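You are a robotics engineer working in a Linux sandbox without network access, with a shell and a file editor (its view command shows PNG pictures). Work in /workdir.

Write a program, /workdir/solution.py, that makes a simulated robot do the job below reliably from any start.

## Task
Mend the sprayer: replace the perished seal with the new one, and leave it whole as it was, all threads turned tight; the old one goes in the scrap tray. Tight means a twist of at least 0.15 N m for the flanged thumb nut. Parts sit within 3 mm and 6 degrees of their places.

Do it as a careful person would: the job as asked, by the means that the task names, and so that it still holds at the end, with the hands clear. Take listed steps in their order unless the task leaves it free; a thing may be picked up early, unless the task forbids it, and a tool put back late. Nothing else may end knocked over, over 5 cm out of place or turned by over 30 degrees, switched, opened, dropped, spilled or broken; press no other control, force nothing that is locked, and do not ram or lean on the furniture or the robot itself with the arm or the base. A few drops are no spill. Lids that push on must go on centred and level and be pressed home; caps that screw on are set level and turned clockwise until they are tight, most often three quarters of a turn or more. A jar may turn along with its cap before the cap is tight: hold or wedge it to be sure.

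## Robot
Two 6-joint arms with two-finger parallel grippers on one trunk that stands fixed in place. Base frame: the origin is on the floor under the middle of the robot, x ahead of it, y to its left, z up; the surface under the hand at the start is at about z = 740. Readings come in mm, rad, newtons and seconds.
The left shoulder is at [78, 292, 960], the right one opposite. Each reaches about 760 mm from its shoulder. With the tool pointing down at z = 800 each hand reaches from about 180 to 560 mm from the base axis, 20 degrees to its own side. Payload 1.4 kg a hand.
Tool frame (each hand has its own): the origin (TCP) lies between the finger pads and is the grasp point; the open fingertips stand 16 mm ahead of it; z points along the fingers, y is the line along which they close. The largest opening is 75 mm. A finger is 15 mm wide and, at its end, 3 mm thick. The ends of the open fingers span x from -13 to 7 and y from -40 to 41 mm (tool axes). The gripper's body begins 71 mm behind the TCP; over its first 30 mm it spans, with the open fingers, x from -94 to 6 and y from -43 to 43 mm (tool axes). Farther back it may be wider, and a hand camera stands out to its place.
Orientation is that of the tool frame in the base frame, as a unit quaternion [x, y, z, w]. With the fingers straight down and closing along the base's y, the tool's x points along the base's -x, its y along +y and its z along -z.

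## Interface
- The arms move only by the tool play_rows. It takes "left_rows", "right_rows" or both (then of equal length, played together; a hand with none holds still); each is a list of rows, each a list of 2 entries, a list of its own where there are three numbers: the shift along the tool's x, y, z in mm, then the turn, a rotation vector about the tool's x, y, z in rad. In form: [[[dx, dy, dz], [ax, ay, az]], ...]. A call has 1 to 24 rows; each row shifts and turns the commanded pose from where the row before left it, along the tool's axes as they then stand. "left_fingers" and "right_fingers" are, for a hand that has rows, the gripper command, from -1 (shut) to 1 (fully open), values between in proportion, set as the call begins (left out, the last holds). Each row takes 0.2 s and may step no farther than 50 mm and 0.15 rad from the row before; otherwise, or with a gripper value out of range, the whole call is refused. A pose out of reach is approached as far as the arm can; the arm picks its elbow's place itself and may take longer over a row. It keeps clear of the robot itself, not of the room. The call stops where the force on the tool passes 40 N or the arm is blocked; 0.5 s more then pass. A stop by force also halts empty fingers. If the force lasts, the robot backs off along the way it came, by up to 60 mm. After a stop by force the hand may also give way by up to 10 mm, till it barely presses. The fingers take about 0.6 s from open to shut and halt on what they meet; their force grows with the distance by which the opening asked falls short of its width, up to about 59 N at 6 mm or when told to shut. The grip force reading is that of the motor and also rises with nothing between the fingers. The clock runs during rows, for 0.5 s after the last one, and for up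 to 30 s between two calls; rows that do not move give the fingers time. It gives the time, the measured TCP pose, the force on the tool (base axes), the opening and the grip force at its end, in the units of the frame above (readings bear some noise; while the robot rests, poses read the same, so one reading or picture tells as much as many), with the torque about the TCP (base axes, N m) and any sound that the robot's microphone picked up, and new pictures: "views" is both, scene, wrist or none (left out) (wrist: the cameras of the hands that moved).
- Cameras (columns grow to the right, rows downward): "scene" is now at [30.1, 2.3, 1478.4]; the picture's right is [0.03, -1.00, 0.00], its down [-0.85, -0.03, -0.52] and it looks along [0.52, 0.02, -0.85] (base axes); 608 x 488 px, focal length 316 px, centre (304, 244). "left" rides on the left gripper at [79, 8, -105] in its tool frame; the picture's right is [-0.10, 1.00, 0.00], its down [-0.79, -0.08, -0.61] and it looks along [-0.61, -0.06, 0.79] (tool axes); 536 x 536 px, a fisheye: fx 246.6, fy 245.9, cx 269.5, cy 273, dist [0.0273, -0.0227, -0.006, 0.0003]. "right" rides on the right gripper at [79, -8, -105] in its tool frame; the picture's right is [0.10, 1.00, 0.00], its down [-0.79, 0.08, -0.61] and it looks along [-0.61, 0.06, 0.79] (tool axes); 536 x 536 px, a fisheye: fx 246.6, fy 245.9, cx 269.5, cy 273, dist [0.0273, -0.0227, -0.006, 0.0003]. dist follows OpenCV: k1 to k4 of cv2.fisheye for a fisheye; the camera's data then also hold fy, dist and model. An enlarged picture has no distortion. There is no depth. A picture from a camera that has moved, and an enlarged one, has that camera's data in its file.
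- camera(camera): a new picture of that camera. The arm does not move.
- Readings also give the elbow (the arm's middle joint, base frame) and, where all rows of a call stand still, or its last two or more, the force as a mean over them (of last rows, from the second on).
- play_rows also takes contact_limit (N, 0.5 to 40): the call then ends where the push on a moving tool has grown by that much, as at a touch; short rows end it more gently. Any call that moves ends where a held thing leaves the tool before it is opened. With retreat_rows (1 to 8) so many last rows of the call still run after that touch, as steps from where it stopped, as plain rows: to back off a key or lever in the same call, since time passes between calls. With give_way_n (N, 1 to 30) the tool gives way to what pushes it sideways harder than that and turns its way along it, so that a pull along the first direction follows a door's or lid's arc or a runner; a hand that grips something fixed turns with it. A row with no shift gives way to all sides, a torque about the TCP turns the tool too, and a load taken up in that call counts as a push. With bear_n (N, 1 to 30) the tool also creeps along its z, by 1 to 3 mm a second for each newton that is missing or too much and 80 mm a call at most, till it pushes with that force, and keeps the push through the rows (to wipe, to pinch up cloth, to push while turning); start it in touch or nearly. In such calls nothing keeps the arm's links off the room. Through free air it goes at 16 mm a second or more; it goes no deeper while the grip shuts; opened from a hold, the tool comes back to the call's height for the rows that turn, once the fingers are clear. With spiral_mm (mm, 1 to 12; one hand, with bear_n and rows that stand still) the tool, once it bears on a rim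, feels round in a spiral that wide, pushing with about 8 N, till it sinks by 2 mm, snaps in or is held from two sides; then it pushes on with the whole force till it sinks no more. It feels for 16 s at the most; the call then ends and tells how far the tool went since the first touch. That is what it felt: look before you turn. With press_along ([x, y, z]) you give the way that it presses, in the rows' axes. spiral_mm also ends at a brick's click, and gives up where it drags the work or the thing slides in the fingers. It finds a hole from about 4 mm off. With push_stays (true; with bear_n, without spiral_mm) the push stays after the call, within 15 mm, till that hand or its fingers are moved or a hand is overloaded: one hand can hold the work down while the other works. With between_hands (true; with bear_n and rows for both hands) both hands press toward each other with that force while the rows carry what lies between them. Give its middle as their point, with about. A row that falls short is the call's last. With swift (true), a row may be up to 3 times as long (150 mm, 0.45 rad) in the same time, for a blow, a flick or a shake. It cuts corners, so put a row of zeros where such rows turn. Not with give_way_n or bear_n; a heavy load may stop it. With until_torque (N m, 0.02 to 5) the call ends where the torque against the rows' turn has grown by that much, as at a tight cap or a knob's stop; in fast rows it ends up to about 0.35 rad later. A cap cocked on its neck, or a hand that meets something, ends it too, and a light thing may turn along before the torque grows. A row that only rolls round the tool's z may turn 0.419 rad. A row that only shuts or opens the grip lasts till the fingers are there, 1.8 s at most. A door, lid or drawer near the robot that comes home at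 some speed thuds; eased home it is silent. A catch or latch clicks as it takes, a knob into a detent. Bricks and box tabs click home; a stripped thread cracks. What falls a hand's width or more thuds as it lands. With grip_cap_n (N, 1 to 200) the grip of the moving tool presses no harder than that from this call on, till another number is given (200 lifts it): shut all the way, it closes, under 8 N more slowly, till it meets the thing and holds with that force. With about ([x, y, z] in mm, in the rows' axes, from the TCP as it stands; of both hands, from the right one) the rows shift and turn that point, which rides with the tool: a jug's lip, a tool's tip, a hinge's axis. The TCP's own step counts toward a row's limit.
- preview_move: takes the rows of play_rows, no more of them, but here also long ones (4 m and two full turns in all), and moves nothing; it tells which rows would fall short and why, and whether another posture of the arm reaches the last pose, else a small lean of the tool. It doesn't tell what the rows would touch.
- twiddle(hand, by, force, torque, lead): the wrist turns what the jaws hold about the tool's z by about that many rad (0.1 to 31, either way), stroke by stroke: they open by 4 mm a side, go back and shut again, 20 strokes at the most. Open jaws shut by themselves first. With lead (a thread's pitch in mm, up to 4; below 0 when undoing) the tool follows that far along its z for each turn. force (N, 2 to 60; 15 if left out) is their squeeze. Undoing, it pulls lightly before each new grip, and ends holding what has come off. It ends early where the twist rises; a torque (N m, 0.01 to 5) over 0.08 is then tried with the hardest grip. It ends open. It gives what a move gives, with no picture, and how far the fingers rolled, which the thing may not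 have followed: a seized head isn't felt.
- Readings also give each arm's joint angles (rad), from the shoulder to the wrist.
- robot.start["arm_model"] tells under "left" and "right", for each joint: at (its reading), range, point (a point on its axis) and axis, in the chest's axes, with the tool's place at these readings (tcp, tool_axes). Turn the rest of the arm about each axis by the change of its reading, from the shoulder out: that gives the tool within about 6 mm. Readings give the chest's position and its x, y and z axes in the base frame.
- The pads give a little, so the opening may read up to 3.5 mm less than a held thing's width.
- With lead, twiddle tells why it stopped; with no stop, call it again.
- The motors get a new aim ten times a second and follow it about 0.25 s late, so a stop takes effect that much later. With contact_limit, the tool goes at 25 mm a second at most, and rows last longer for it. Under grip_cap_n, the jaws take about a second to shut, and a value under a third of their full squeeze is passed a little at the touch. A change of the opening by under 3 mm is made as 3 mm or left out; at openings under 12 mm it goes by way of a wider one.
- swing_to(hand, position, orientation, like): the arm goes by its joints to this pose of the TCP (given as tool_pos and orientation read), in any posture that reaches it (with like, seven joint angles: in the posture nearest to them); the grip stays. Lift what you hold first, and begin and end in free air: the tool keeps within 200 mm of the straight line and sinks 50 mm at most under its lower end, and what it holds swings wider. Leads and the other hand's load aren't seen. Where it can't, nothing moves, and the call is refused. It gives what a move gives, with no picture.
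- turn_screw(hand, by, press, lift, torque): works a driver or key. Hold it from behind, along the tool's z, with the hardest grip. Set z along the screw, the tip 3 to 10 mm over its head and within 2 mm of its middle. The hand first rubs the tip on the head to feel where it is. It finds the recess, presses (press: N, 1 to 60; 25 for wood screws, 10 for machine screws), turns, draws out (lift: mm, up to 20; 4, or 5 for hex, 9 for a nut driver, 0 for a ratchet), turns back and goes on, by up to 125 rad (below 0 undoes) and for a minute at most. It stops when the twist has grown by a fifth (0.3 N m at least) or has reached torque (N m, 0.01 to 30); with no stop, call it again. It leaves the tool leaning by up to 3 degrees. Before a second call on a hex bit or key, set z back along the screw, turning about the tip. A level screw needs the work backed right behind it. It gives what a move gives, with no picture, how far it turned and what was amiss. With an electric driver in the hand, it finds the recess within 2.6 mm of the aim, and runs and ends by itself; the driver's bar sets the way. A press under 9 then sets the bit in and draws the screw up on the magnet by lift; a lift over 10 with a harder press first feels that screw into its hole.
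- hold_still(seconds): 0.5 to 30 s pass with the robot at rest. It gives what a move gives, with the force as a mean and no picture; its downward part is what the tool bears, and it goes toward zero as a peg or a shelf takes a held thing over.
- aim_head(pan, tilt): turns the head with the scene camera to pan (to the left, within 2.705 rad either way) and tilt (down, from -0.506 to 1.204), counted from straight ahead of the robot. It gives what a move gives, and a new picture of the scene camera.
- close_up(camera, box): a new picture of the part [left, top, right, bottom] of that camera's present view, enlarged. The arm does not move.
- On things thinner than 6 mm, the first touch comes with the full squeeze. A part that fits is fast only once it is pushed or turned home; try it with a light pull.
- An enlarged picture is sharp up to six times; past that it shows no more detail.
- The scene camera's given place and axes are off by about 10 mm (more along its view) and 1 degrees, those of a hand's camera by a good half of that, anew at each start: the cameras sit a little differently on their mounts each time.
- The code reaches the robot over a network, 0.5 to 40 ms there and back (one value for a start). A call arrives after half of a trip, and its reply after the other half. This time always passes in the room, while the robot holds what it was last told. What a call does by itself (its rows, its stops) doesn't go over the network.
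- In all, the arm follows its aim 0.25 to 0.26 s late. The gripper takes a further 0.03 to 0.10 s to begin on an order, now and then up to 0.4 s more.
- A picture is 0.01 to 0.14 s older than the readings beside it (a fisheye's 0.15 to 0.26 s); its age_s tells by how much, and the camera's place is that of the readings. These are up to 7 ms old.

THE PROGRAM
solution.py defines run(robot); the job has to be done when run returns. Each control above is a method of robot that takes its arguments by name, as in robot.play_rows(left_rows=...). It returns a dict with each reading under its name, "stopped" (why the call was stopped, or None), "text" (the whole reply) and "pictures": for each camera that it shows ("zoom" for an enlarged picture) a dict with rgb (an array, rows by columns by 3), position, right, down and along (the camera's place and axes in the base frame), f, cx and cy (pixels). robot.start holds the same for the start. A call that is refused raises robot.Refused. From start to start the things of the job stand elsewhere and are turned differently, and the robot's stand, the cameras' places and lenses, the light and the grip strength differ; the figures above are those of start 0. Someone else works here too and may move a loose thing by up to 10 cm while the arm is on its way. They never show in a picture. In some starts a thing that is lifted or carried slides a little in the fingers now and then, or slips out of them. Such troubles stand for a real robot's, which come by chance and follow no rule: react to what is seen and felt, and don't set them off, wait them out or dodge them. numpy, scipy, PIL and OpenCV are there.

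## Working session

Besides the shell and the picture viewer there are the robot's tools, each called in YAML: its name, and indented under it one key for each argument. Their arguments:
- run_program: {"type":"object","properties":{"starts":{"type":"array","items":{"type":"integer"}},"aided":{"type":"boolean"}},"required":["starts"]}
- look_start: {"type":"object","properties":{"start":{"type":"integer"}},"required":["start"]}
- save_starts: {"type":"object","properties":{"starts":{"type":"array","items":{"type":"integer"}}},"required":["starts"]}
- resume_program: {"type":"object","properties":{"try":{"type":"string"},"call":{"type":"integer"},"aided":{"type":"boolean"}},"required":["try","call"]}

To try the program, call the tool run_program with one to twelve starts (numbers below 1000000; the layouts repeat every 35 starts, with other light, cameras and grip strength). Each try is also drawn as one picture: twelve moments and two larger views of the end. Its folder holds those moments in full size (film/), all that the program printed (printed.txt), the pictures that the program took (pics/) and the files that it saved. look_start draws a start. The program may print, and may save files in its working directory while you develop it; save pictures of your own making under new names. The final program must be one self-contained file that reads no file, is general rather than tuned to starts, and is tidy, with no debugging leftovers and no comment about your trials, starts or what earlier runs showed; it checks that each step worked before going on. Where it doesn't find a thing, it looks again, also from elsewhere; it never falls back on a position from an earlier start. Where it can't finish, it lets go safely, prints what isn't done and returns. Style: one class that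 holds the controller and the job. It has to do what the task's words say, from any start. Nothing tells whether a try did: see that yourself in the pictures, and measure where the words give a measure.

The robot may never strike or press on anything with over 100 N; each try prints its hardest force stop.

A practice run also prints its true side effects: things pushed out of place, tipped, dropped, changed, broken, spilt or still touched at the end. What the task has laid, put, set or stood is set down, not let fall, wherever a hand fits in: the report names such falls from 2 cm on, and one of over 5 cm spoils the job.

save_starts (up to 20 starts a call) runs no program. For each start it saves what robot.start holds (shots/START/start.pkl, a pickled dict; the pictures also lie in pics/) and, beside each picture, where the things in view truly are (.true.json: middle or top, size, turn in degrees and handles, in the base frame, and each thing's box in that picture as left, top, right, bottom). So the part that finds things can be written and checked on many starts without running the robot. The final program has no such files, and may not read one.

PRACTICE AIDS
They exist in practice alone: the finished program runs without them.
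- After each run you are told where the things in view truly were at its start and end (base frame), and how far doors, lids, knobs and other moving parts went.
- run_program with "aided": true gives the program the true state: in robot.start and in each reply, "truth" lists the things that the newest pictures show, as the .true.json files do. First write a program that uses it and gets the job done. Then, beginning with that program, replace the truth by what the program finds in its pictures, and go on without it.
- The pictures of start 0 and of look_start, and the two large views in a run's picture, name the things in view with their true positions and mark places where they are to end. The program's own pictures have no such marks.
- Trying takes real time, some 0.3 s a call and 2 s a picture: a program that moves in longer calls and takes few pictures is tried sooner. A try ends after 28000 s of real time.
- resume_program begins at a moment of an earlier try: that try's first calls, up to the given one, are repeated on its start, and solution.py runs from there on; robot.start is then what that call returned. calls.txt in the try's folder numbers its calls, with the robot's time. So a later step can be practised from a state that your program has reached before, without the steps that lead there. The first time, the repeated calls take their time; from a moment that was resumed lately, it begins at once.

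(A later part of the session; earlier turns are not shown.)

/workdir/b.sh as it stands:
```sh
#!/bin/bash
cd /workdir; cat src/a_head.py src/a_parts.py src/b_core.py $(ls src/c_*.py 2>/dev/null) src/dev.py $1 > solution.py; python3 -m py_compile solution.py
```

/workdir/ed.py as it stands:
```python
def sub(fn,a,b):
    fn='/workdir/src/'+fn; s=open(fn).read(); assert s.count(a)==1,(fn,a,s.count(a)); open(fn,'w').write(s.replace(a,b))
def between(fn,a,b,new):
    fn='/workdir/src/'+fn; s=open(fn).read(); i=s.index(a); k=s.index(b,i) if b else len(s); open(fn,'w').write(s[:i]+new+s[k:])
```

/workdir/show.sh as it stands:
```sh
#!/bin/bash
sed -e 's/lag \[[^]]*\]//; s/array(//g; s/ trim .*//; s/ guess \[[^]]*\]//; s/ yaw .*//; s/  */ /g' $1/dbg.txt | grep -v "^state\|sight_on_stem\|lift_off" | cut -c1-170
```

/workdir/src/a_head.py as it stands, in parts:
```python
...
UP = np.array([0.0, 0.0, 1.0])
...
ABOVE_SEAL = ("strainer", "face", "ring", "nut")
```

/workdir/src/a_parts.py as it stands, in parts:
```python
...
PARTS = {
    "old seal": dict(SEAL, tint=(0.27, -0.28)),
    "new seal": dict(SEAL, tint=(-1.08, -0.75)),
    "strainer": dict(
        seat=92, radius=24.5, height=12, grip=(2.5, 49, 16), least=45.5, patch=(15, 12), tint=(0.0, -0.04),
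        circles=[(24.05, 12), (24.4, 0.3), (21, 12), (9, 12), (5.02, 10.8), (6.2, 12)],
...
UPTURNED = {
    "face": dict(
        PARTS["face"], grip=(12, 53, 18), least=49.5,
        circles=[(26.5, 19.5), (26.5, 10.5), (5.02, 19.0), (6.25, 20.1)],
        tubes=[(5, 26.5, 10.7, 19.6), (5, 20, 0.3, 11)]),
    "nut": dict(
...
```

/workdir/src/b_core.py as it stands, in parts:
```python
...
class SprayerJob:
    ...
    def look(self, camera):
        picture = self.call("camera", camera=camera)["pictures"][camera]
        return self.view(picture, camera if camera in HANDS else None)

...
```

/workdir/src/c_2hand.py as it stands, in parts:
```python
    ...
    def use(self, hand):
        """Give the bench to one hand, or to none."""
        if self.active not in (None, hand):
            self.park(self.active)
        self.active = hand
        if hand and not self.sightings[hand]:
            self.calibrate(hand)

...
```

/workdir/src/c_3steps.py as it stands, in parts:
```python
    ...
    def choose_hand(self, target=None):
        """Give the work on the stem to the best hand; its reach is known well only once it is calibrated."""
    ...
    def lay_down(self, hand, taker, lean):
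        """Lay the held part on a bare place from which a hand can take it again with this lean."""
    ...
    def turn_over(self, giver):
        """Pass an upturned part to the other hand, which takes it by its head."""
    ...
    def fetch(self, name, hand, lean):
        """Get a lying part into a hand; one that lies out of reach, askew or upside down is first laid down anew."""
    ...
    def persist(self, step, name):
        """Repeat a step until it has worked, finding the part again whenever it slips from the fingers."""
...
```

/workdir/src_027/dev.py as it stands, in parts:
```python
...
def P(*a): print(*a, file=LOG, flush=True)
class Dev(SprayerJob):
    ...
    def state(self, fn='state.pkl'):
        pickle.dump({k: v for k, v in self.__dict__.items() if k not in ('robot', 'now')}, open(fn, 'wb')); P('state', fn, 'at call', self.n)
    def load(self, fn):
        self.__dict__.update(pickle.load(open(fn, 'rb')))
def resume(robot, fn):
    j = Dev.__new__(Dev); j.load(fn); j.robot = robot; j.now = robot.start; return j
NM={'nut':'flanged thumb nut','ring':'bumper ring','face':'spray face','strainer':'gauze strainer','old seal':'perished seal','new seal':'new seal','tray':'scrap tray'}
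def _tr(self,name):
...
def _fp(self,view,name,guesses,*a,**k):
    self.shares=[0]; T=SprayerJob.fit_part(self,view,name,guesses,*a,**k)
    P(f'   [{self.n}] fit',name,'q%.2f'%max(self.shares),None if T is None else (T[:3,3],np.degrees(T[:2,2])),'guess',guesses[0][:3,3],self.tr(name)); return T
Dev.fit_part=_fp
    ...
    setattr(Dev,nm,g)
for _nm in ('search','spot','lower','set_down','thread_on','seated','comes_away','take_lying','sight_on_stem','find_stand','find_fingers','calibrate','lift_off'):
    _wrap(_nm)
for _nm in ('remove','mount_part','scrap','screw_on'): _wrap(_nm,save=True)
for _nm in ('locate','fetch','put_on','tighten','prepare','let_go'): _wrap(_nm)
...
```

```bash
cd /workdir && python3 - <<'E'
from ed import *
sub('dev.py',"""        self.__dict__.update(pickle.load(open(fn, 'rb')))
""","""        self.__dict__.update(pickle.load(open(fn, 'rb')))
        old = getattr(self, 'parts', PARTS)
        self.parts = {n: UPTURNED[n] if n in UPTURNED and old[n]['grip'][1] == UPTURNED[n]['grip'][1] else PARTS[n] for n in PARTS}
""")
sub('dev.py',"'calibrate','lift_off')","'calibrate','lift_off','take_offered','bend')")
sub('dev.py',"for _nm in ('remove','mount_part','scrap','screw_on')","for _nm in ('remove','mount_part','scrap','screw_on','turn_over')")
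sub('dev.py',"P(f'   [{self.n}] fit',name,","P(f'   [{self.n}] fit',name+('' if self.parts[name] is PARTS[name] else ' UP'),")
E
cat > e18.py <<'E'
def run(robot):
    j=resume(robot,'/workdir/runs/027_start102/st0480_mount_part.pkl')
    try:
        j.persist(j.mount_part,'nut'); j.use(None); j.look('scene')
    except Exception:
        P(traceback.format_exc())
    j.state()
E
./b.sh e18.py
```

```text
(no output)
```

resume_program:
  try: "027_start102"
  call: 480
  aided: true

```text
start 102: the program ran to its end; ended at 951 s after 175 calls; force stops 0; side effects: none; picture: runs/029_start102/film.png
truly, at the start (base frame, mm): new seal middle [512.0, 438.0, 753.0], turned 160.0 degrees; gauze strainer middle [465.0, 161.0, 838.0], turned -90.0 degrees; spray face middle [465.0, 161.0, 854.0], turned -90.0 degrees; bumper ring middle [465.0, 161.0, 859.0], turned -90.0 degrees; flanged thumb nut middle [465.0, 161.0, 874.0], turned -90.0 degrees; perished seal middle [465.0, 161.0, 827.0], turned -90.0 degrees; scrap tray top [436.0, -153.0, 744.0], turned 92.0 degrees; scrap tray middle [436.0, -153.0, 755.0], turned -88.0 degrees; spray valve stand middle [465.0, 140.0, 809.0], turned -90.0 degrees; yellow spares board middle [485.0, 422.0, 744.0], turned -96.0 degrees
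truly, at the end (base frame, mm): new seal middle [464.0, 161.0, 827.0], turned 135.0 degrees; gauze strainer middle [465.0, 161.0, 838.0], turned -94.0 degrees; spray face middle [464.0, 161.0, 854.0], turned -98.0 degrees; bumper ring middle [464.0, 161.0, 859.0], turned -102.0 degrees; flanged thumb nut middle [465.0, 161.0, 874.0], turned 159.0 degrees; perished seal middle [430.0, -158.0, 749.0], turned 168.0 degrees; scrap tray top [436.0, -153.0, 744.0], turned 92.0 degrees; yellow spares board middle [485.0, 422.0, 744.0], turned -96.0 degrees; green water glass middle [502.0, -534.0, 784.0], turned 90.0 degrees; red coffee beaker middle [502.0, -614.0, 782.0], turned 90.0 degrees; scrap tray middle [436.0, -153.0, 755.0], turned -88.0 degrees; spray valve stand middle [465.0, 140.0, 809.0], turned -90.0 degrees; red coffee beaker middle [600.0, -534.0, 782.0], turned 90.0 degrees; wash jet middle [552.0, 650.0, 763.0], turned 90.0 degrees
```

```bash
cd /workdir; ./show.sh runs/029_start102 | grep -v "fingers 0 34\|twist" | cut -c1-200 | head -70; ls runs/029_start102/k
```

```text
choose left 0.18 [-1.94 1.26] -0.34 stem [470.04 160.74 740. ]
 [486] fit nut q0.37 None true [-115.0, 72.0, 2.0] tilt 172
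 [486] fit nut UP q0.89 ([-112.63, 74.36, -3.21]), [ 0.4 , -0.07])) true [-115.0, 72.0, 2.0] tilt 172
 [491] fit nut q0.37 None true [-115.0, 72.0, 2.0] tilt 172
 [491] fit nut UP q0.92 ([-112.64, 72.77, -3.49]), [ 0.23, -0.08])) true [-115.0, 72.0, 2.0] tilt 172
[495 t659.9] fingers 0 25 l [-113.35 73.36 25.09] F [0.7, 0.6, -0.7] T [0.02, -0.01, 0.05] w 45.1 20.6
 [498] fit nut UP q0.83 ([-110.47, 72.31, 17.74]), [-0.21, -0.25])) true [-116.0, 73.0, 22.0] tilt 180
[480-498 t661.7] take_lying left nut 0.18 -> True
 STOPPED 500 play_rows stopped in row 9 (left hand): the held thing left the tool; the commanded pose is now the measured one
[502 t667.5] LOCATE nut l [-136.28 133.09 170.41] F [0.0, 0.4, -0.5] T [0.01, -0.01, 0.03] w 64.3 0.1
 true [-198.0, 54.0, 0.0] tilt 0
[504-504 t667.5] spot . nut [-132.99, 133.65, 4.0] . -> [-195.5, 58.6, 3.8]
 located False [-195.45 58.56 3.83] true [-198.0, 54.0, 0.0] tilt 0
choose left 0.18 [-1.94 1.26] -0.34 stem [470.04 160.74 740. ]
 [516] fit nut q0.90 ([-196.57, 54.66, -3.05]), [0.22, 0.36])) true [-198.0, 54.0, 0.0] tilt 0
 [523] fit nut q0.93 ([-193.1 , 50.74, 19.24]), [-0.02, 0.11])) true [-196.0, 52.0, 24.0] tilt 1
[504-523 t680.7] take_lying left nut 0.18 -> True
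[504-523 t680.7] fetch nut left 0.18 -> None
 [527] fit nut q0.90 ([ -1.07, 1.29, 161.11]), [ 0.3 , -0.16])) true [-5.0, 1.0, 164.0] tilt 0
 [527] stand l True n1 q0.77 [ 0.22 -0.87 1.17 -0.04 -0.05 -0.04]
 [533] fit nut q0.89 ([ 2.55, -0.89, 146.53]), [-0.58, 0.16])) true [-2.0, 0.0, 148.0] tilt 1
 [533] stand l True n13 q0.84 [-0.97 0.58 -0.65 0.03 0.07 -0.03]
 [542] fit nut q0.91 ([ -2.35, 0.93, 145.92]), [ 1.53, -0.14])) true [-3.0, 0.0, 146.0] tilt 0
 [542] stand l True n1 q0.80 [ 0.77 -0.19 -0.05 -0.01 -0.05 0.03]
[523-551 t713.6] thread_on -> True
[551-554 t716.6] lower left . -> -0.3
[523-554 t716.6] put_on nut -> None
[555 t719.8] swing z136.3 to -1.94 at -1.93 True l [ 0.13 1.08 153.59] F [-1.6, -0.2, -2.7] T [0.05, 0.07, 0.03] w 26.9 28.7
[563 t736.9] swing z135.7 to -1.94 at -1.93 True l [ 0.1 0.99 153.04] F [0.5, 0.1, 0.0] T [-0.03, 0.06, 0.04] w 26.9 30.3
[570 t753.2] swing z135.0 to -1.94 at -1.93 True l [ -0. 1.2 152.42] F [-1.2, 0.8, 0.8] T [-0.02, 0.23, 0.08] w 26.9 29.6
[577 t769.5] swing z134.4 to -1.94 at -1.93 True l [ 0.16 1.72 151.49] F [-1.5, 0.5, -0.2] T [-0.01, 0.15, 0.02] w 26.9 30.1
[584 t786.2] swing z133.8 to -1.94 at -1.93 True l [ 0.18 0.34 150.7 ] F [-0.1, 0.7, 0.6] T [0.01, 0.26, 0.03] w 26.9 30.2
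[590 t801.6] swing z133.1 to -1.94 at -1.93 True l [ 0.18 1.61 150.17] F [-2.1, 1.1, 1.6] T [-0.01, 0.16, 0.07] w 26.9 29.8
[597 t817.9] swing z132.5 to -1.94 at -1.93 True l [ 0.14 1.11 149.38] F [-0.1, 0.0, 3.0] T [-0.01, 0.23, 0.07] w 26.9 31.4
[604 t834.3] swing z131.8 to -1.94 at -1.93 True l [ 0.22 1.54 148.51] F [-0.2, 0.1, -0.1] T [0.02, 0.44, 0.05] w 26.9 29.7
[611 t850.6] swing z131.2 to -1.94 at -1.93 True l [ -0.06 0.84 149.33] F [-0.8, -0.7, 1.7] T [0.04, 0.19, 0.02] w 26.9 29.8
[617 t866.0] swing z130.6 to -1.94 at -1.93 True l [ 0.25 1.33 147.86] F [0.4, 0.3, 2.1] T [-0.02, 0.18, 0.01] w 26.9 30.2
[622 t881.2] swing z129.9 to -1.94 at -1.93 True l [ 0.36 1.61 149.9 ] F [-3.3, 0.8, 2.1] T [-0.07, -0.12, 0.06] w 27.1 30.3
[629 t897.5] swing z129.3 to -1.94 at -1.93 True l [ 0.23 1.54 147.52] F [-1.5, -0.2, 1.0] T [-0.13, -0.04, 0.06] w 27.1 30.2
 STOPPED 635 play_rows stopped in row 23 (left hand): the torque grew by the amount asked; the commanded pose is now the measured one
[635 t912.9] swing z128.7 to -1.94 at -1.67 False l [ -0.33 -0.86 147.2 ] F [0.5, -0.4, 0.4] T [0.01, 0.15, -0.15] w 26.6 28.1
[641 t923.4] fingers 0 55 l [ 0.08 -1.43 146.52] F [1.9, -1.2, -0.4] T [0.06, 0.12, 0.01] w 26.9 52.6
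[641-647 t929.1] tighten . 0.04 -> True
[554-647 t929.1] screw_on -> True
 [652] fit nut q0.92 ([ 0.69, -1.84, 123.72]), [-0.39, 0.18])) true [0.0, 0.0, 124.0] tilt 0
 [652] stand l True n25 q0.88 [ 0.82 2.26 0.99 0.02 -0.04 0.08]
[647-652 t935.1] seated nut -> True
[504-652 t935.1] mount_part nut -> True
0486_obs.pkl
0491_obs.pkl
0498_obs.pkl
0516_obs.pkl
0523_obs.pkl
0527_obs.pkl
0533_obs.pkl
0542_obs.pkl
0652_obs.pkl
```

View /workdir/runs/029_start102/film.png

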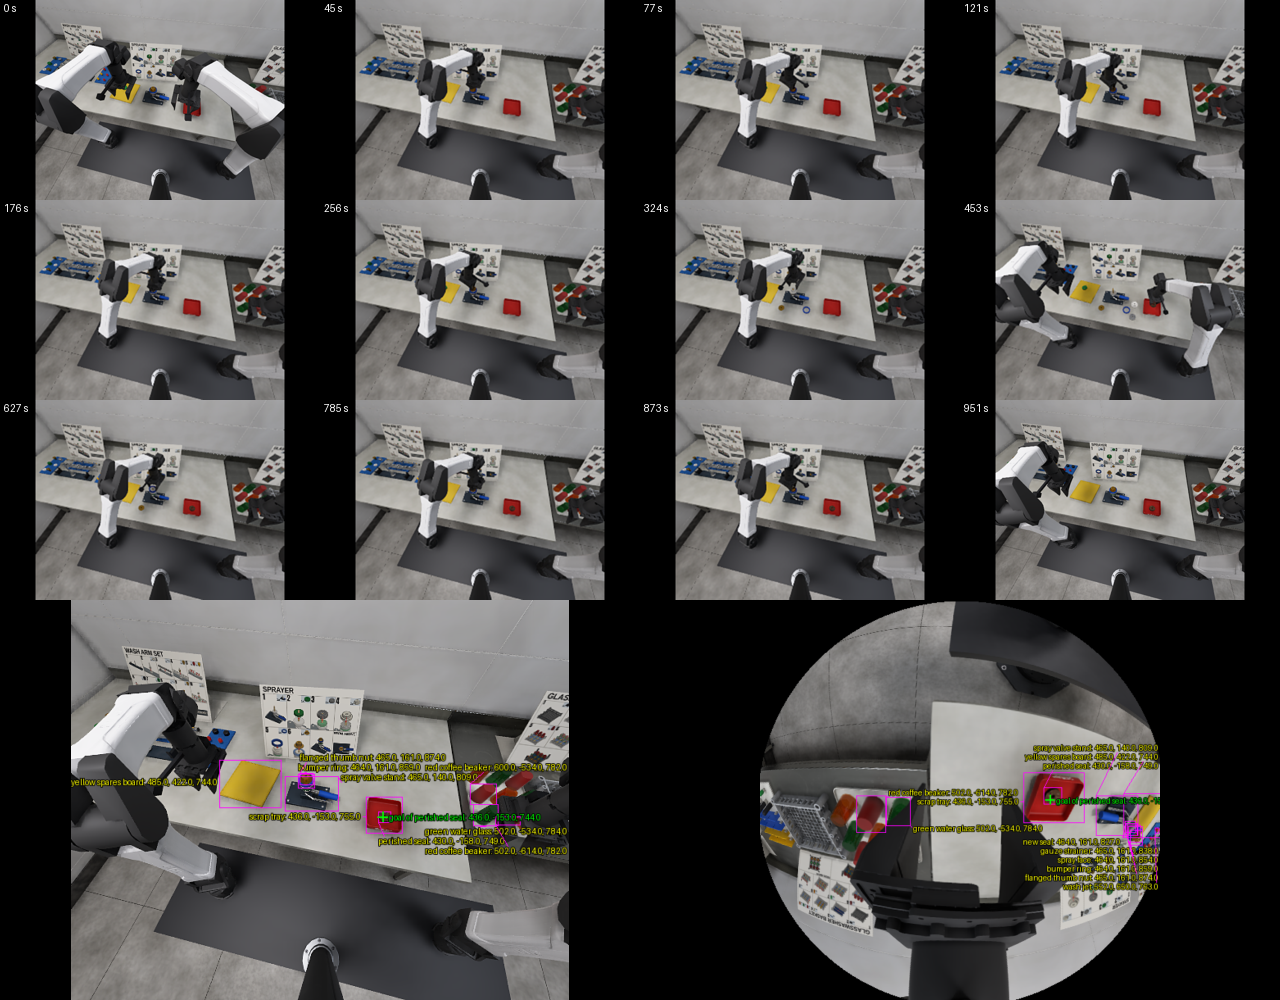

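```bash
cd /workdir && ls runs/027_start48/*.pkl; cat > e19.py <<'E'
def flip(j,name):
    a=PARTS[name]; b=UPTURNED.get(name) or dict(a)
    j.choose_hand(j.lying[name][:3,3]); j.fetch(name,j.hand,j.lean)
    PARTS[name]=b
    try:
        j.turn_over(j.hand); P('flipped',name,j.active); j.look('scene'); P(j.tr(name))
        j.lay_down(j.active,j.hand,j.lean)
    finally:
        PARTS[name]=a; j.parts[name]=a
    j.look('scene'); P('LAID',name,j.tr(name))
def run(robot):
    j=resume(robot,STATE)
    try:
        for name in ('nut','face','strainer','new seal'):
            flip(j,name); j.state(f'flip_{j.n}.pkl')
        j.use(None); j.look('scene')
    except Exception:
        P(traceback.format_exc())
    j.state()
E
f=$(ls /workdir/runs/027_start48/*mount_part.pkl | head -1); sed -i "s#STATE#'$f'#" e19.py; ./b.sh e19.py; echo $f
```

```text
runs/027_start48/st0013_remove.pkl
runs/027_start48/st0033_unscrew.pkl
runs/027_start48/st0136_remove.pkl
runs/027_start48/st0164_remove.pkl
runs/027_start48/st0189_remove.pkl
runs/027_start48/st0218_remove.pkl
runs/027_start48/st0231_scrap.pkl
runs/027_start48/st0297_mount_part.pkl
runs/027_start48/st0346_mount_part.pkl
runs/027_start48/st0398_mount_part.pkl
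runs/027_start48/st0435_mount_part.pkl
runs/027_start48/st0539_mount_part.pkl
runs/027_start48/st0568_screw_on.pkl
runs/027_start48/state.pkl
/workdir/runs/027_start48/st0297_mount_part.pkl
```

resume_program:
  try: "027_start48"
  call: 297
  aided: true

```text
start 48: the program ran to its end; ended at 807 s after 252 calls; force stops 0; side effects: none; picture: runs/030_start48/film.png
truly, at the start (base frame, mm): new seal middle [546.0, 371.0, 753.0], turned -16.0 degrees; gauze strainer middle [515.0, 111.0, 838.0], turned -90.0 degrees; bumper ring middle [515.0, 111.0, 859.0], turned -90.0 degrees; flanged thumb nut middle [515.0, 111.0, 874.0], turned -90.0 degrees; scrap tray top [564.0, -202.0, 744.0], turned 104.0 degrees; yellow spares board middle [504.0, 366.0, 744.0], turned -110.0 degrees; spray valve stand middle [515.0, 90.0, 809.0], turned -90.0 degrees; scrap tray middle [564.0, -202.0, 755.0], turned -76.0 degrees
truly, at the end (base frame, mm):
```

```bash
cd /workdir && ./show.sh runs/030_start48 | cut -c1-200 | head -120; ls runs/030_start48/k
```

```text
choose left 0.36 [-1.81 0.89] -0.41 stem [530.64 110.73 740. ]
 [306] fit nut q0.95 ([ -95.5 , -113.37, -0.39]), [0.17, 0.57])) true [-95.0, -107.0, 0.0] tilt 0
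[313 t478.8] fingers 0 34 l [ -97.04 -111.25 24.33] F [0.5, -0.7, 2.4] T [-0.04, 0.09, -0.01] w 27.0 30.5
 [316] fit nut q0.96 ([ -99.27, -110.11, 17.58]), [ 0.81, -0.27])) true [-98.0, -104.0, 16.0] tilt 1
[299-316 t480.5] take_lying left nut 0.36 -> True
[299-316 t480.5] fetch nut left 0.36 -> None
[320-321 t493.7] bend left . -> True
[321-322 t499.0] bend right . -> True
 [324] fit nut q0.77 ([-235.66, -98.43, 372.73]), [ -7.25, -56.83])) true [-239.0, -116.0, 358.0] tilt 89
 [328] fit nut q0.87 ([-234.28, -99.87, 374.67]), [ -8.65, -56.63])) true [-239.0, -116.0, 358.0] tilt 89
 [332] fit nut q0.88 ([-233.96, -99.35, 372.63]), [ -9.2 , -56.55])) true [-239.0, -116.0, 358.0] tilt 89
[341 t514.2] fingers 0 25 r [-239.03 -126.56 371.49] F [-0.3, -1.3, -0.5] T [0.01, 0.01, 0.01] w 46.0 21.3
[321-341 t514.2] take_offered right nut . -> True
[343-344 t523.2] bend left . -> True
[345-346 t529.3] bend right . -> True
[316-347 t530.1] turn_over left -> None
flipped nut right
true [-216.0, -521.0, 231.0] tilt 178
[354-359 t542.6] lower right . . -> 2.9
[351-361 t545.2] set_down right [-120.0, -70.0, 0.0] 1.55 -> True
 [363] fit nut q0.78 ([-121.04, -69.85, 2.74]), [0.33, 0.71])) true [-118.0, -73.0, 0.0] tilt 180
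LAID nut true [-118.0, -73.0, 0.0] tilt 180
choose left 0.36 [-1.81 0.89] -0.41 stem [530.64 110.73 740. ]
 [374] fit face q0.93 ([-131.84, -228.62, 5.2 ]), [0.39, 0.84])) true [-125.0, -224.0, 0.0] tilt 0
[380 t569.1] fingers 0 18 l [-130.75 -223.92 35.94] F [-1.5, 1.6, 0.4] T [0.02, -0.04, 0.0] w 39.2 14.6
 [383] fit face q0.88 ([-134.4 , -226.54, 20.11]), [0.91, 0.33])) true [-128.0, -222.0, 14.0] tilt 1
[367-383 t570.8] take_lying left face 0.36 -> True
[367-383 t570.8] fetch face left 0.36 -> None
[387-388 t584.7] bend left . -> True
[389-390 t591.2] bend right . -> True
 [392] fit face q0.82 ([-231.59, -102.06, 369.96]), [ -9.69, -56.47])) true [-235.0, -117.0, 356.0] tilt 89
 [397] fit face q0.69 ([-229.42, -103.47, 368.8 ]), [ -9.55, -56.47])) true [-235.0, -117.0, 356.0] tilt 89
 [403] fit face q0.71 ([-230.62, -102.23, 370.03]), [ -9.69, -56.45])) true [-235.0, -117.0, 356.0] tilt 89
[407 t605.8] fingers 0 18 r [-235.62 -129.89 373.37] F [0.7, 0.0, -0.4] T [-0.03, 0.03, -0.04] w 52.2 15.1
[388-407 t605.8] take_offered right face . -> True
[409-410 t614.6] bend left . -> True
[411-412 t620.7] bend right . -> True
[383-413 t621.5] turn_over left -> None
flipped face right
true [-221.0, -521.0, 230.0] tilt 177
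[420-425 t633.7] lower right . . -> 2.7
[417-427 t636.3] set_down right [-190.0, -110.0, 0.0] 0.56 -> True
 [429] fit face q0.80 ([-190.66, -110.61, 4.27]), [0.43, 0.71])) true [-188.0, -113.0, 0.0] tilt 180
LAID face true [-188.0, -113.0, 0.0] tilt 180
choose left 0.36 [-1.81 0.89] -0.41 stem [530.64 110.73 740. ]
 [439] fit strainer q0.98 ([-111.51, 0.3 , -0.52]), [0.52, 0.13])) true [-109.0, 4.0, 0.0] tilt 0
[443 t656.5] fingers 0 16 l [-112.99 4.11 18.49] F [-0.7, 0.2, 2.2] T [0.04, -0.01, 0.01] w 48.0 14.0
 [446] fit strainer q0.93 ([-114.14, 1.53, 19.77]), [ 1.09, -0.12])) true [-112.0, 5.0, 19.0] tilt 1
[433-446 t658.3] take_lying left strainer 0.36 -> True
[433-446 t658.3] fetch strainer left 0.36 -> None
[449-450 t670.2] bend left . -> True
[451-452 t676.7] bend right . -> True
 [454] fit strainer q0.84 ([-231.76, -103.1 , 369.72]), [-10.05, -56.41])) true [-235.0, -114.0, 360.0] tilt 89
 [459] fit strainer q0.88 ([-230.92, -103.17, 369.55]), [-10.58, -56.31])) true [-235.0, -114.0, 360.0] tilt 89
 [463] fit strainer q0.87 ([-230.74, -102.61, 369.7 ]), [-10.63, -56.3 ])) true [-235.0, -114.0, 360.0] tilt 89
[465 t688.8] fingers 0 16 r [-234.02 -120.76 371.98] F [-0.7, -0.9, -1.1] T [-0.01, 0.03, -0.04] w 48.0 13.7
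[450-465 t688.8] take_offered right strainer . -> True
[467-468 t697.7] bend left . -> True
[469-470 t703.8] bend right . -> True
[446-471 t704.5] turn_over left -> None
flipped strainer right
true [-218.0, -522.0, 240.0] tilt 177
[478-482 t716.7] lower right . . -> 4.1
[475-484 t719.3] set_down right [-180.0, -10.0, 0.0] 1.88 -> True
 [486] fit strainer q0.91 ([-181.43, -10.82, 4.9 ]), [0.54, 0.68])) true [-179.0, -13.0, 0.0] tilt 180
LAID strainer true [-179.0, -13.0, 0.0] tilt 180
choose left 0.36 [-1.81 0.89] -0.41 stem [530.64 110.73 740. ]
 [496] fit new seal q0.95 ([ 33.47, 259.53, 6.47]), [ 0.17, -0.58])) true [31.0, 260.0, 8.0] tilt 0
[500 t738.9] fingers 0 14 l [ 30.53 259.66 25.25] F [-1.3, 0.6, 1.1] T [0.0, 0.0, 0.0] w 43.2 11.9
 [503] fit new seal q0.99 ([ 29.88, 259.57, 23.85]), [ 0.61, -0.47])) true [31.0, 260.0, 8.0] tilt 0
[490-503 t740.6] take_lying left new seal 0.36 -> True
[490-503 t740.6] fetch new seal left 0.36 -> None
[506-507 t751.6] bend left . -> True
[508-509 t758.1] bend right . -> True
 [511] fit new seal q0.89 ([-231.97, -102.38, 373.88]), [-10.46, -56.22])) true [31.0, 260.0, 8.0] tilt 0
 [516] fit new seal q0.88 ([-231.92, -102.7 , 373.4 ]), [-10.82, -56.14])) true [31.0, 260.0, 8.0] tilt 0
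 [521] fit new seal q0.87 ([-232.44, -102.65, 373.08]), [-10.82, -56.13])) true [31.0, 260.0, 8.0] tilt 0
[524 t771.3] fingers 0 14 r [-236.25 -120.63 377.31] F [0.6, -0.5, 0.3] T [0.03, -0.03, -0.02] w 44.2 10.6
[507-524 t771.3] take_offered right new seal . -> True
[526-527 t780.6] bend left . -> True
[528-529 t786.8] bend right . -> True
[503-530 t787.5] turn_over left -> None
flipped new seal right
true [31.0, 260.0, 8.0] tilt 0
[537-541 t799.0] lower right . . -> 2.4
[534-543 t801.7] set_down right [-160.0, -180.0, 0.0] -0.08 -> True
 [545] fit new seal q0.99 ([-158.61, -179.17, 3.6 ]), [0.6, 0.5])) true [31.0, 260.0, 8.0] tilt 0
LAID new seal true [31.0, 260.0, 8.0] tilt 0
0306_obs.pkl
0316_obs.pkl
0324_obs.pkl
0328_obs.pkl
0332_obs.pkl
0363_obs.pkl
0374_obs.pkl
0383_obs.pkl
0392_obs.pkl
0397_obs.pkl
0403_obs.pkl
0429_obs.pkl
0439_obs.pkl
0446_obs.pkl
0454_obs.pkl
0459_obs.pkl
0463_obs.pkl
0486_obs.pkl
0496_obs.pkl
0503_obs.pkl
0511_obs.pkl
0516_obs.pkl
0521_obs.pkl
0545_obs.pkl
```

```bash
cd /workdir; python3 - <<'E'
import pickle,numpy as np,cv2
ims=[]
for n in (363,374,429,397,439,486,496,545):
    d=pickle.load(open(f'runs/030_start48/k/{n:04d}_obs.pkl','rb'))
    im=cv2.resize(np.clip(d['views'][1]['image'].astype(np.float32),0,255).astype(np.uint8),(400,400))
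    cv2.putText(im,str(n),(5,20),0,.7,(255,0,0),2); ims.append(im)
cv2.imwrite('/tmp/a.png',np.vstack([np.hstack(ims[:4]),np.hstack(ims[4:])])[...,::-1])
E
```

```text
(no output)
```

View /tmp/a.png

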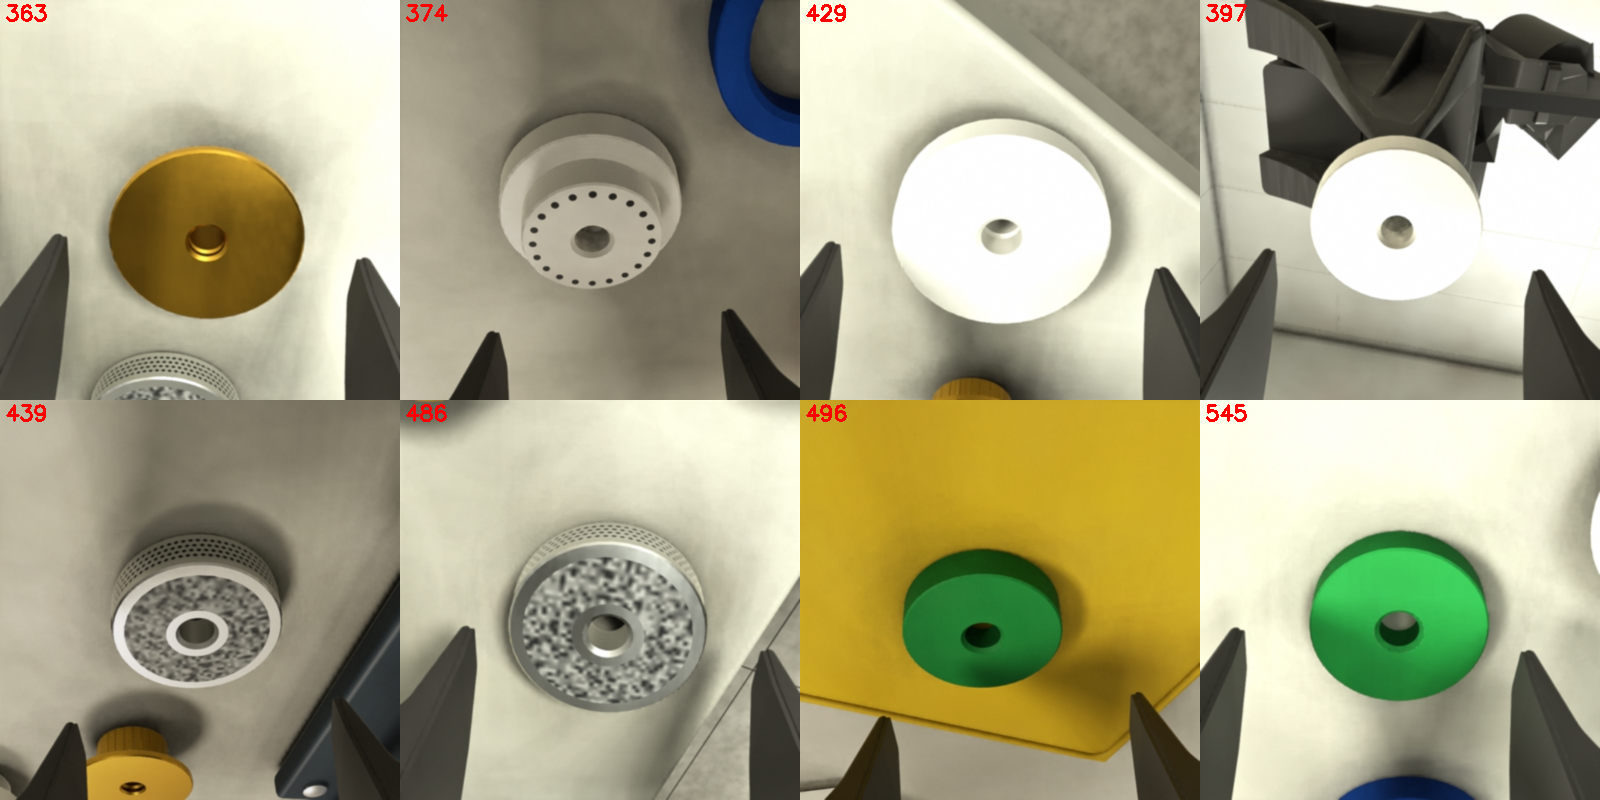

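```bash
cd /workdir && tail -2 runs/030_start48/calls.txt; tail -1 runs/030_start48/dbg.txt; cat > e20.py <<'E'
def run(robot):
    j=resume(robot,'/workdir/runs/030_start48/state.pkl')
    try:
        for name in ("new seal", *ABOVE_SEAL):
            j.persist(j.mount_part,name)
        j.use(None); j.look('scene')
        for name in NM: P(name,j.tr(name))
    except Exception:
        P(traceback.format_exc())
    j.state()
E
./b.sh e20.py
```

```text
548 807.2 s play_rows
549 807.3 s camera
state state.pkl at call 549
```

resume_program:
  try: "030_start48"
  call: 549
  aided: true

```text
start 48: the program ran to its end; ended at 1500 s after 431 calls; force stops 0; side effects: none; picture: runs/031_start48/film.png
truly, at the start (base frame, mm): new seal middle [546.0, 371.0, 753.0], turned -16.0 degrees; gauze strainer middle [515.0, 111.0, 838.0], turned -90.0 degrees; bumper ring middle [515.0, 111.0, 859.0], turned -90.0 degrees; flanged thumb nut middle [515.0, 111.0, 874.0], turned -90.0 degrees; scrap tray top [564.0, -202.0, 744.0], turned 104.0 degrees; yellow spares board middle [504.0, 366.0, 744.0], turned -110.0 degrees; spray valve stand middle [515.0, 90.0, 809.0], turned -90.0 degrees; scrap tray middle [564.0, -202.0, 755.0], turned -76.0 degrees
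truly, at the end (base frame, mm): new seal middle [515.0, 112.0, 827.0], turned -40.0 degrees; gauze strainer middle [515.0, 112.0, 838.0], turned 116.0 degrees; spray face middle [515.0, 111.0, 854.0], turned -134.0 degrees; bumper ring middle [516.0, 112.0, 859.0], turned -81.0 degrees; flanged thumb nut middle [515.0, 111.0, 874.0], turned 15.0 degrees; perished seal middle [565.0, -204.0, 749.0], turned 139.0 degrees; scrap tray top [564.0, -202.0, 744.0], turned 104.0 degrees; yellow spares board middle [504.0, 366.0, 744.0], turned -110.0 degrees; green water glass middle [552.0, -584.0, 784.0], turned 90.0 degrees; red coffee beaker middle [552.0, -664.0, 782.0], turned 90.0 degrees; scrap tray middle [564.0, -202.0, 755.0], turned -76.0 degrees; wash jet middle [602.0, 600.0, 763.0], turned 90.0 degrees; red coffee beaker middle [650.0, -584.0, 782.0], turned 90.0 degrees
```

```bash
cd /workdir; ./show.sh runs/031_start48 | grep -v "fingers 0 34\|twist\|stand . True\|swing" | cut -c1-170 | head -130
```

```text
choose left 0.36 [-1.81 0.89] -0.41 stem [530.64 110.73 740. ]
 [555] fit new seal q0.98 ([-159.76, -184.83, 3.45]), [0.17, 0.88])) true [31.0, 260.0, 8.0] tilt 0
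[559 t820.9] fingers 0 14 l [-161.36 -182.99 23.83] F [0.1, -0.5, -0.3] T [0.0, -0.01, 0.0] w 42.5 10.9
 [562] fit new seal q0.90 ([-160.54, -183.51, 22.71]), [0.69, 0.52])) true [31.0, 260.0, 8.0] tilt 0
[549-562 t822.6] take_lying left new seal 0.36 -> True
[549-562 t822.6] fetch new seal left 0.36 -> None
 [566] fit new seal q0.85 ([ -0.19, 2.47, 158.89]), [ 0.15, -0.84])) true [31.0, 260.0, 8.0] tilt 0
 [570] fit new seal q0.81 ([ -0.96, -0.16, 143.5 ]), [ 0.28, -0.15])) true [31.0, 260.0, 8.0] tilt 0
[562-579 t839.1] thread_on -> True
[579-588 t849.7] lower left . -> -0.7
[562-588 t849.7] put_on new seal -> None
 [592] fit new seal q0.89 ([ 0.93, -0.67, 81.96]), [-0.01, 0.19])) true [31.0, 260.0, 8.0] tilt 0
[588-592 t852.2] seated new seal -> True
[549-592 t852.2] mount_part new seal -> True
choose left 0.27 [-1.81 0.69] -0.41 stem [530.64 110.73 740. ]
 [598] fit strainer q0.95 ([-180.07, -13.74, -0.53]), [ 0.46, -0.05])) true [-179.0, -13.0, 0.0] tilt 180
[603 t866.4] fingers 0 16 l [-182.25 -12.05 19.2 ] F [-0.1, 0.1, 0.0] T [0.03, -0.04, 0.0] w 47.5 14.3
 [606] fit strainer q0.91 ([-180.26, -13.72, 21.73]), [0.09, 0.15])) true [-179.0, -13.0, 22.0] tilt 180
[592-606 t868.1] take_lying left strainer 0.27 -> True
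[592-606 t868.1] fetch strainer left 0.27 -> None
 [610] fit strainer q0.97 ([ 1.55, 2.03, 160.04]), [ 0.43, -0.15])) true [1.0, 1.0, 161.0] tilt 180
 [616] fit strainer q0.95 ([ 0.07, 0.4 , 140.32]), [0.2 , 0.07])) true [-1.0, 2.0, 140.0] tilt 180
[606-625 t886.6] thread_on -> True
[625-633 t895.7] lower left . -> -1.1
[606-633 t895.7] put_on strainer -> None
 [637] fit strainer q0.91 ([ 1.02, -0.19, 93. ]), [ 0.46, -0.28])) true [0.0, 1.0, 92.0] tilt 180
[633-637 t898.2] seated strainer -> True
[592-637 t898.2] mount_part strainer -> True
choose left 0.27 [-1.81 0.69] -0.41 stem [530.64 110.73 740. ]
 [643] fit face q0.43 None true [-188.0, -113.0, 0.0] tilt 180
 [643] fit face UP q0.93 ([-191.07, -114.53, 0.5 ]), [0.38, 0.27])) true [-188.0, -113.0, 0.0] tilt 180
 [649] fit face q0.42 None true [-188.0, -113.0, 0.0] tilt 180
 [649] fit face UP q0.92 ([-190.96, -114.12, 0.92]), [0.38, 0.28])) true [-188.0, -113.0, 0.0] tilt 180
[653 t925.2] fingers 0 18 l [-192.3 -112.22 28.71] F [1.0, -1.1, 0.9] T [-0.01, 0.0, 0.03] w 50.8 14.5
 [656] fit face UP q0.93 ([-190.84, -113.37, 23.24]), [0.32, 0.24])) true [-189.0, -112.0, 22.0] tilt 180
[637-656 t927.0] take_lying left face 0.27 -> True
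[660-661 t939.7] bend left . -> True
[662-663 t946.5] bend right . -> True
 [665] fit face q0.66 ([-232.61, -102.52, 375.49]), [ -9.61, -56.48])) true [-237.0, -117.0, 362.0] tilt 90
 [673] fit face q0.76 ([-231.58, -102.4 , 375.42]), [-10.13, -56.39])) true [-237.0, -117.0, 362.0] tilt 90
 [677] fit face q0.74 ([-230.76, -103.42, 375.18]), [-10.32, -56.36])) true [-237.0, -117.0, 362.0] tilt 90
[679 t960.4] fingers 0 18 r [-236.02 -130.78 376.75] F [-0.8, -1.6, -0.3] T [-0.07, -0.03, -0.03] w 38.2 14.5
[661-679 t960.4] take_offered right face . -> True
[681-682 t969.3] bend left . -> True
[683-684 t975.4] bend right . -> True
[656-685 t976.1] turn_over left -> None
[691-695 t988.2] lower right . . -> 5.9
[688-697 t990.9] set_down right [-170.0, 0.0, 0.0] -0.22 -> True
 [699] fit face q0.91 ([-172.53, -1.43, 5.22]), [0.83, 0.79])) true [-170.0, -2.0, 0.0] tilt 0
 [707] fit face q0.94 ([-170.82, -3.89, -1.02]), [0.29, 0.2 ])) true [-170.0, -2.0, 0.0] tilt 0
[711 t1010.5] fingers 0 18 l [-173.22 -2.35 27.79] F [-1.3, 1.8, 0.1] T [-0.01, 0.02, -0.02] w 38.8 14.5
 [714] fit face q0.90 ([-173.96, -1.8 , 20.58]), [1.15, 0.12])) true [-173.0, -1.0, 22.0] tilt 1
[699-714 t1012.2] take_lying left face 0.27 -> True
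[637-714 t1012.2] fetch face left 0.27 -> None
 [718] fit face q0.87 ([ -1. , 1.69, 158.49]), [ 0.31, -0.22])) true [-2.0, 1.0, 161.0] tilt 0
 [724] fit face q0.86 ([ 0.87, -0.48, 145.41]), [-0. , 0.01])) true [1.0, 1.0, 145.0] tilt 0
[714-733 t1031.8] thread_on -> True
[733-739 t1038.2] lower left . -> -0.6
[714-739 t1038.2] put_on face -> None
 [743] fit face q0.83 ([ 0.63, -0.97, 107.53]), [0.24, 0.13])) true [0.0, 1.0, 104.0] tilt 0
[739-743 t1040.7] seated face -> True
[637-743 t1040.7] mount_part face -> True
choose left 0.36 [-1.81 0.89] -0.41 stem [530.64 110.73 740. ]
 [749] fit ring q0.98 ([ -71.19, -180.55, -2.21]), [0.61, 0.45])) true [-66.0, -176.0, 0.0] tilt 0
[755 t1066.9] fingers 0 25 l [ -71.73 -176.96 18.07] F [0.6, -1.2, 1.6] T [0.01, 0.06, -0.03] w 31.0 21.9
 [758] fit ring q0.89 ([ -72.06, -179.01, 18.07]), [0.81, 0.05])) true [-67.0, -175.0, 17.0] tilt 0
[743-758 t1068.6] take_lying left ring 0.36 -> True
[743-758 t1068.6] fetch ring left 0.36 -> None
 [762] fit ring q0.89 ([ -1.2 , 1.95, 162.77]), [-0.14, -0.22])) true [-1.0, 1.0, 166.0] tilt 1
 [768] fit ring q0.88 ([ -0.17, 0.51, 128.79]), [ 0.12, -0.43])) true [1.0, 1.0, 127.0] tilt 1
[758-770 t1083.4] thread_on -> True
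[770-773 t1086.1] lower left . -> 0.5
[758-773 t1086.1] put_on ring -> None
 [777] fit ring q0.92 ([ 1.53, -0.52, 113.72]), [0.13, 0.12])) true [1.0, 1.0, 114.0] tilt 0
[773-777 t1088.6] seated ring -> True
[743-777 t1088.6] mount_part ring -> True
choose left 0.36 [-1.81 0.89] -0.41 stem [530.64 110.73 740. ]
 [783] fit nut q0.41 None true [-118.0, -73.0, 0.0] tilt 180
 [783] fit nut UP q0.93 ([-121.16, -76.07, -0.53]), [0.18, 0.33])) true [-118.0, -73.0, 0.0] tilt 180
 [788] fit nut q0.35 None true [-118.0, -73.0, 0.0] tilt 180
 [788] fit nut UP q0.94 ([-121.94, -77.56, -0.12]), [0.05, 0.3 ])) true [-118.0, -73.0, 0.0] tilt 180
[793 t1119.2] fingers 0 25 l [-125.58 -75.73 28.36] F [-0.2, 0.3, -0.6] T [-0.01, 0.01, 0.0] w 46.2 23.1
 [796] fit nut UP q0.84 ([-121.66, -76.93, 21.18]), [-0.45, 0.34])) true [-120.0, -73.0, 21.0] tilt 180
[777-796 t1120.9] take_lying left nut 0.36 -> True
[800-801 t1133.4] bend left . -> True
[802-803 t1140.1] bend right . -> True
 [805] fit nut q0.80 ([-231.52, -100.21, 370.77]), [-10.23, -56.37])) true [-237.0, -116.0, 356.0] tilt 91
 [815] fit nut q0.74 ([-230.45, -101.26, 369.92]), [-10.84, -56.26])) true [-237.0, -116.0, 356.0] tilt 91
 [818] fit nut q0.74 ([-231.87, -100.55, 369.61]), [-10.02, -56.41])) true [-237.0, -116.0, 356.0] tilt 91
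[801-821 t1154.3] take_offered right nut . -> True
[822 t1155.5] fingers 54.2 None l [-236.99 -99.25 371.29] F [1.0, -0.7, 0.5] T [0.03, 0.03, -0.01] w 54.2 0.1
[823-824 t1163.2] bend left . -> True
[825-826 t1169.3] bend right . -> True
[796-827 t1170.0] turn_over left -> None
[833-838 t1183.0] lower right . . -> 3.6
[830-840 t1185.7] set_down right [-130.0, -40.0, 0.0] 1.91 -> True
 [842] fit nut q0.95 ([-131.13, -37.59, 2.12]), [0.54, 0.67])) true [-128.0, -40.0, 0.0] tilt 0
 [851] fit nut q0.92 ([-128.92, -46.5 , -2.61]), [0.09, 0.38])) true [-128.0, -40.0, 0.0] tilt 0
 [860] fit nut q0.93 ([-131.74, -44.68, 18.03]), [ 0.84, -0.18])) true [-130.0, -39.0, 19.0] tilt 1
[842-860 t1209.1] take_lying left nut 0.36 -> True
[777-860 t1209.1] fetch nut left 0.36 -> None
 [864] fit nut q0.91 ([ -0.18, 1.31, 156.99]), [ 0.5 , -0.09])) true [-2.0, 3.0, 159.0] tilt 0
 [870] fit nut q0.91 ([ 0.06, -0.23, 141.82]), [ 0.39, -0.04])) true [-2.0, 3.0, 143.0] tilt 0
 [880] fit nut q0.90 ([ 0.56, 0.04, 144.53]), [-0.02, 0.26])) true [0.0, 3.0, 147.0] tilt 0
[860-885 t1264.6] thread_on -> True
[885-888 t1267.8] lower left . -> -2.2
[860-888 t1267.8] put_on nut -> None
 STOPPED 960 play_rows stopped in row 16 (left hand): the torque grew by the amount asked; the commanded pose is now the measured one
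[966 t1472.1] fingers 0 55 l [ -4.23 -2.05 146.48] F [-0.2, -1.1, 0.4] T [0.08, 0.05, -0.02] w 27.0 50.3
[966-972 t1477.8] tighten . 0.03 -> True
[888-972 t1477.8] screw_on -> True
 [977] fit nut q0.87 ([ -0.79, 0.66, 123.97]), [ 0.23, -0.02])) true [0.0, 0.0, 124.0] tilt 0
[972-977 t1483.1] seated nut -> True
[777-977 t1483.1] mount_part nut -> True
nut true [0.0, 0.0, 124.0] tilt 0
ring true [1.0, 1.0, 114.0] tilt 0
face true [0.0, 0.0, 104.0] tilt 0
strainer true [0.0, 1.0, 92.0] tilt 180
old seal true [50.0, -315.0, 4.0] tilt 0
new seal true [0.0, 1.0, 82.0] tilt 180
tray true [49.0, -313.0, 0.0] tilt 0
```

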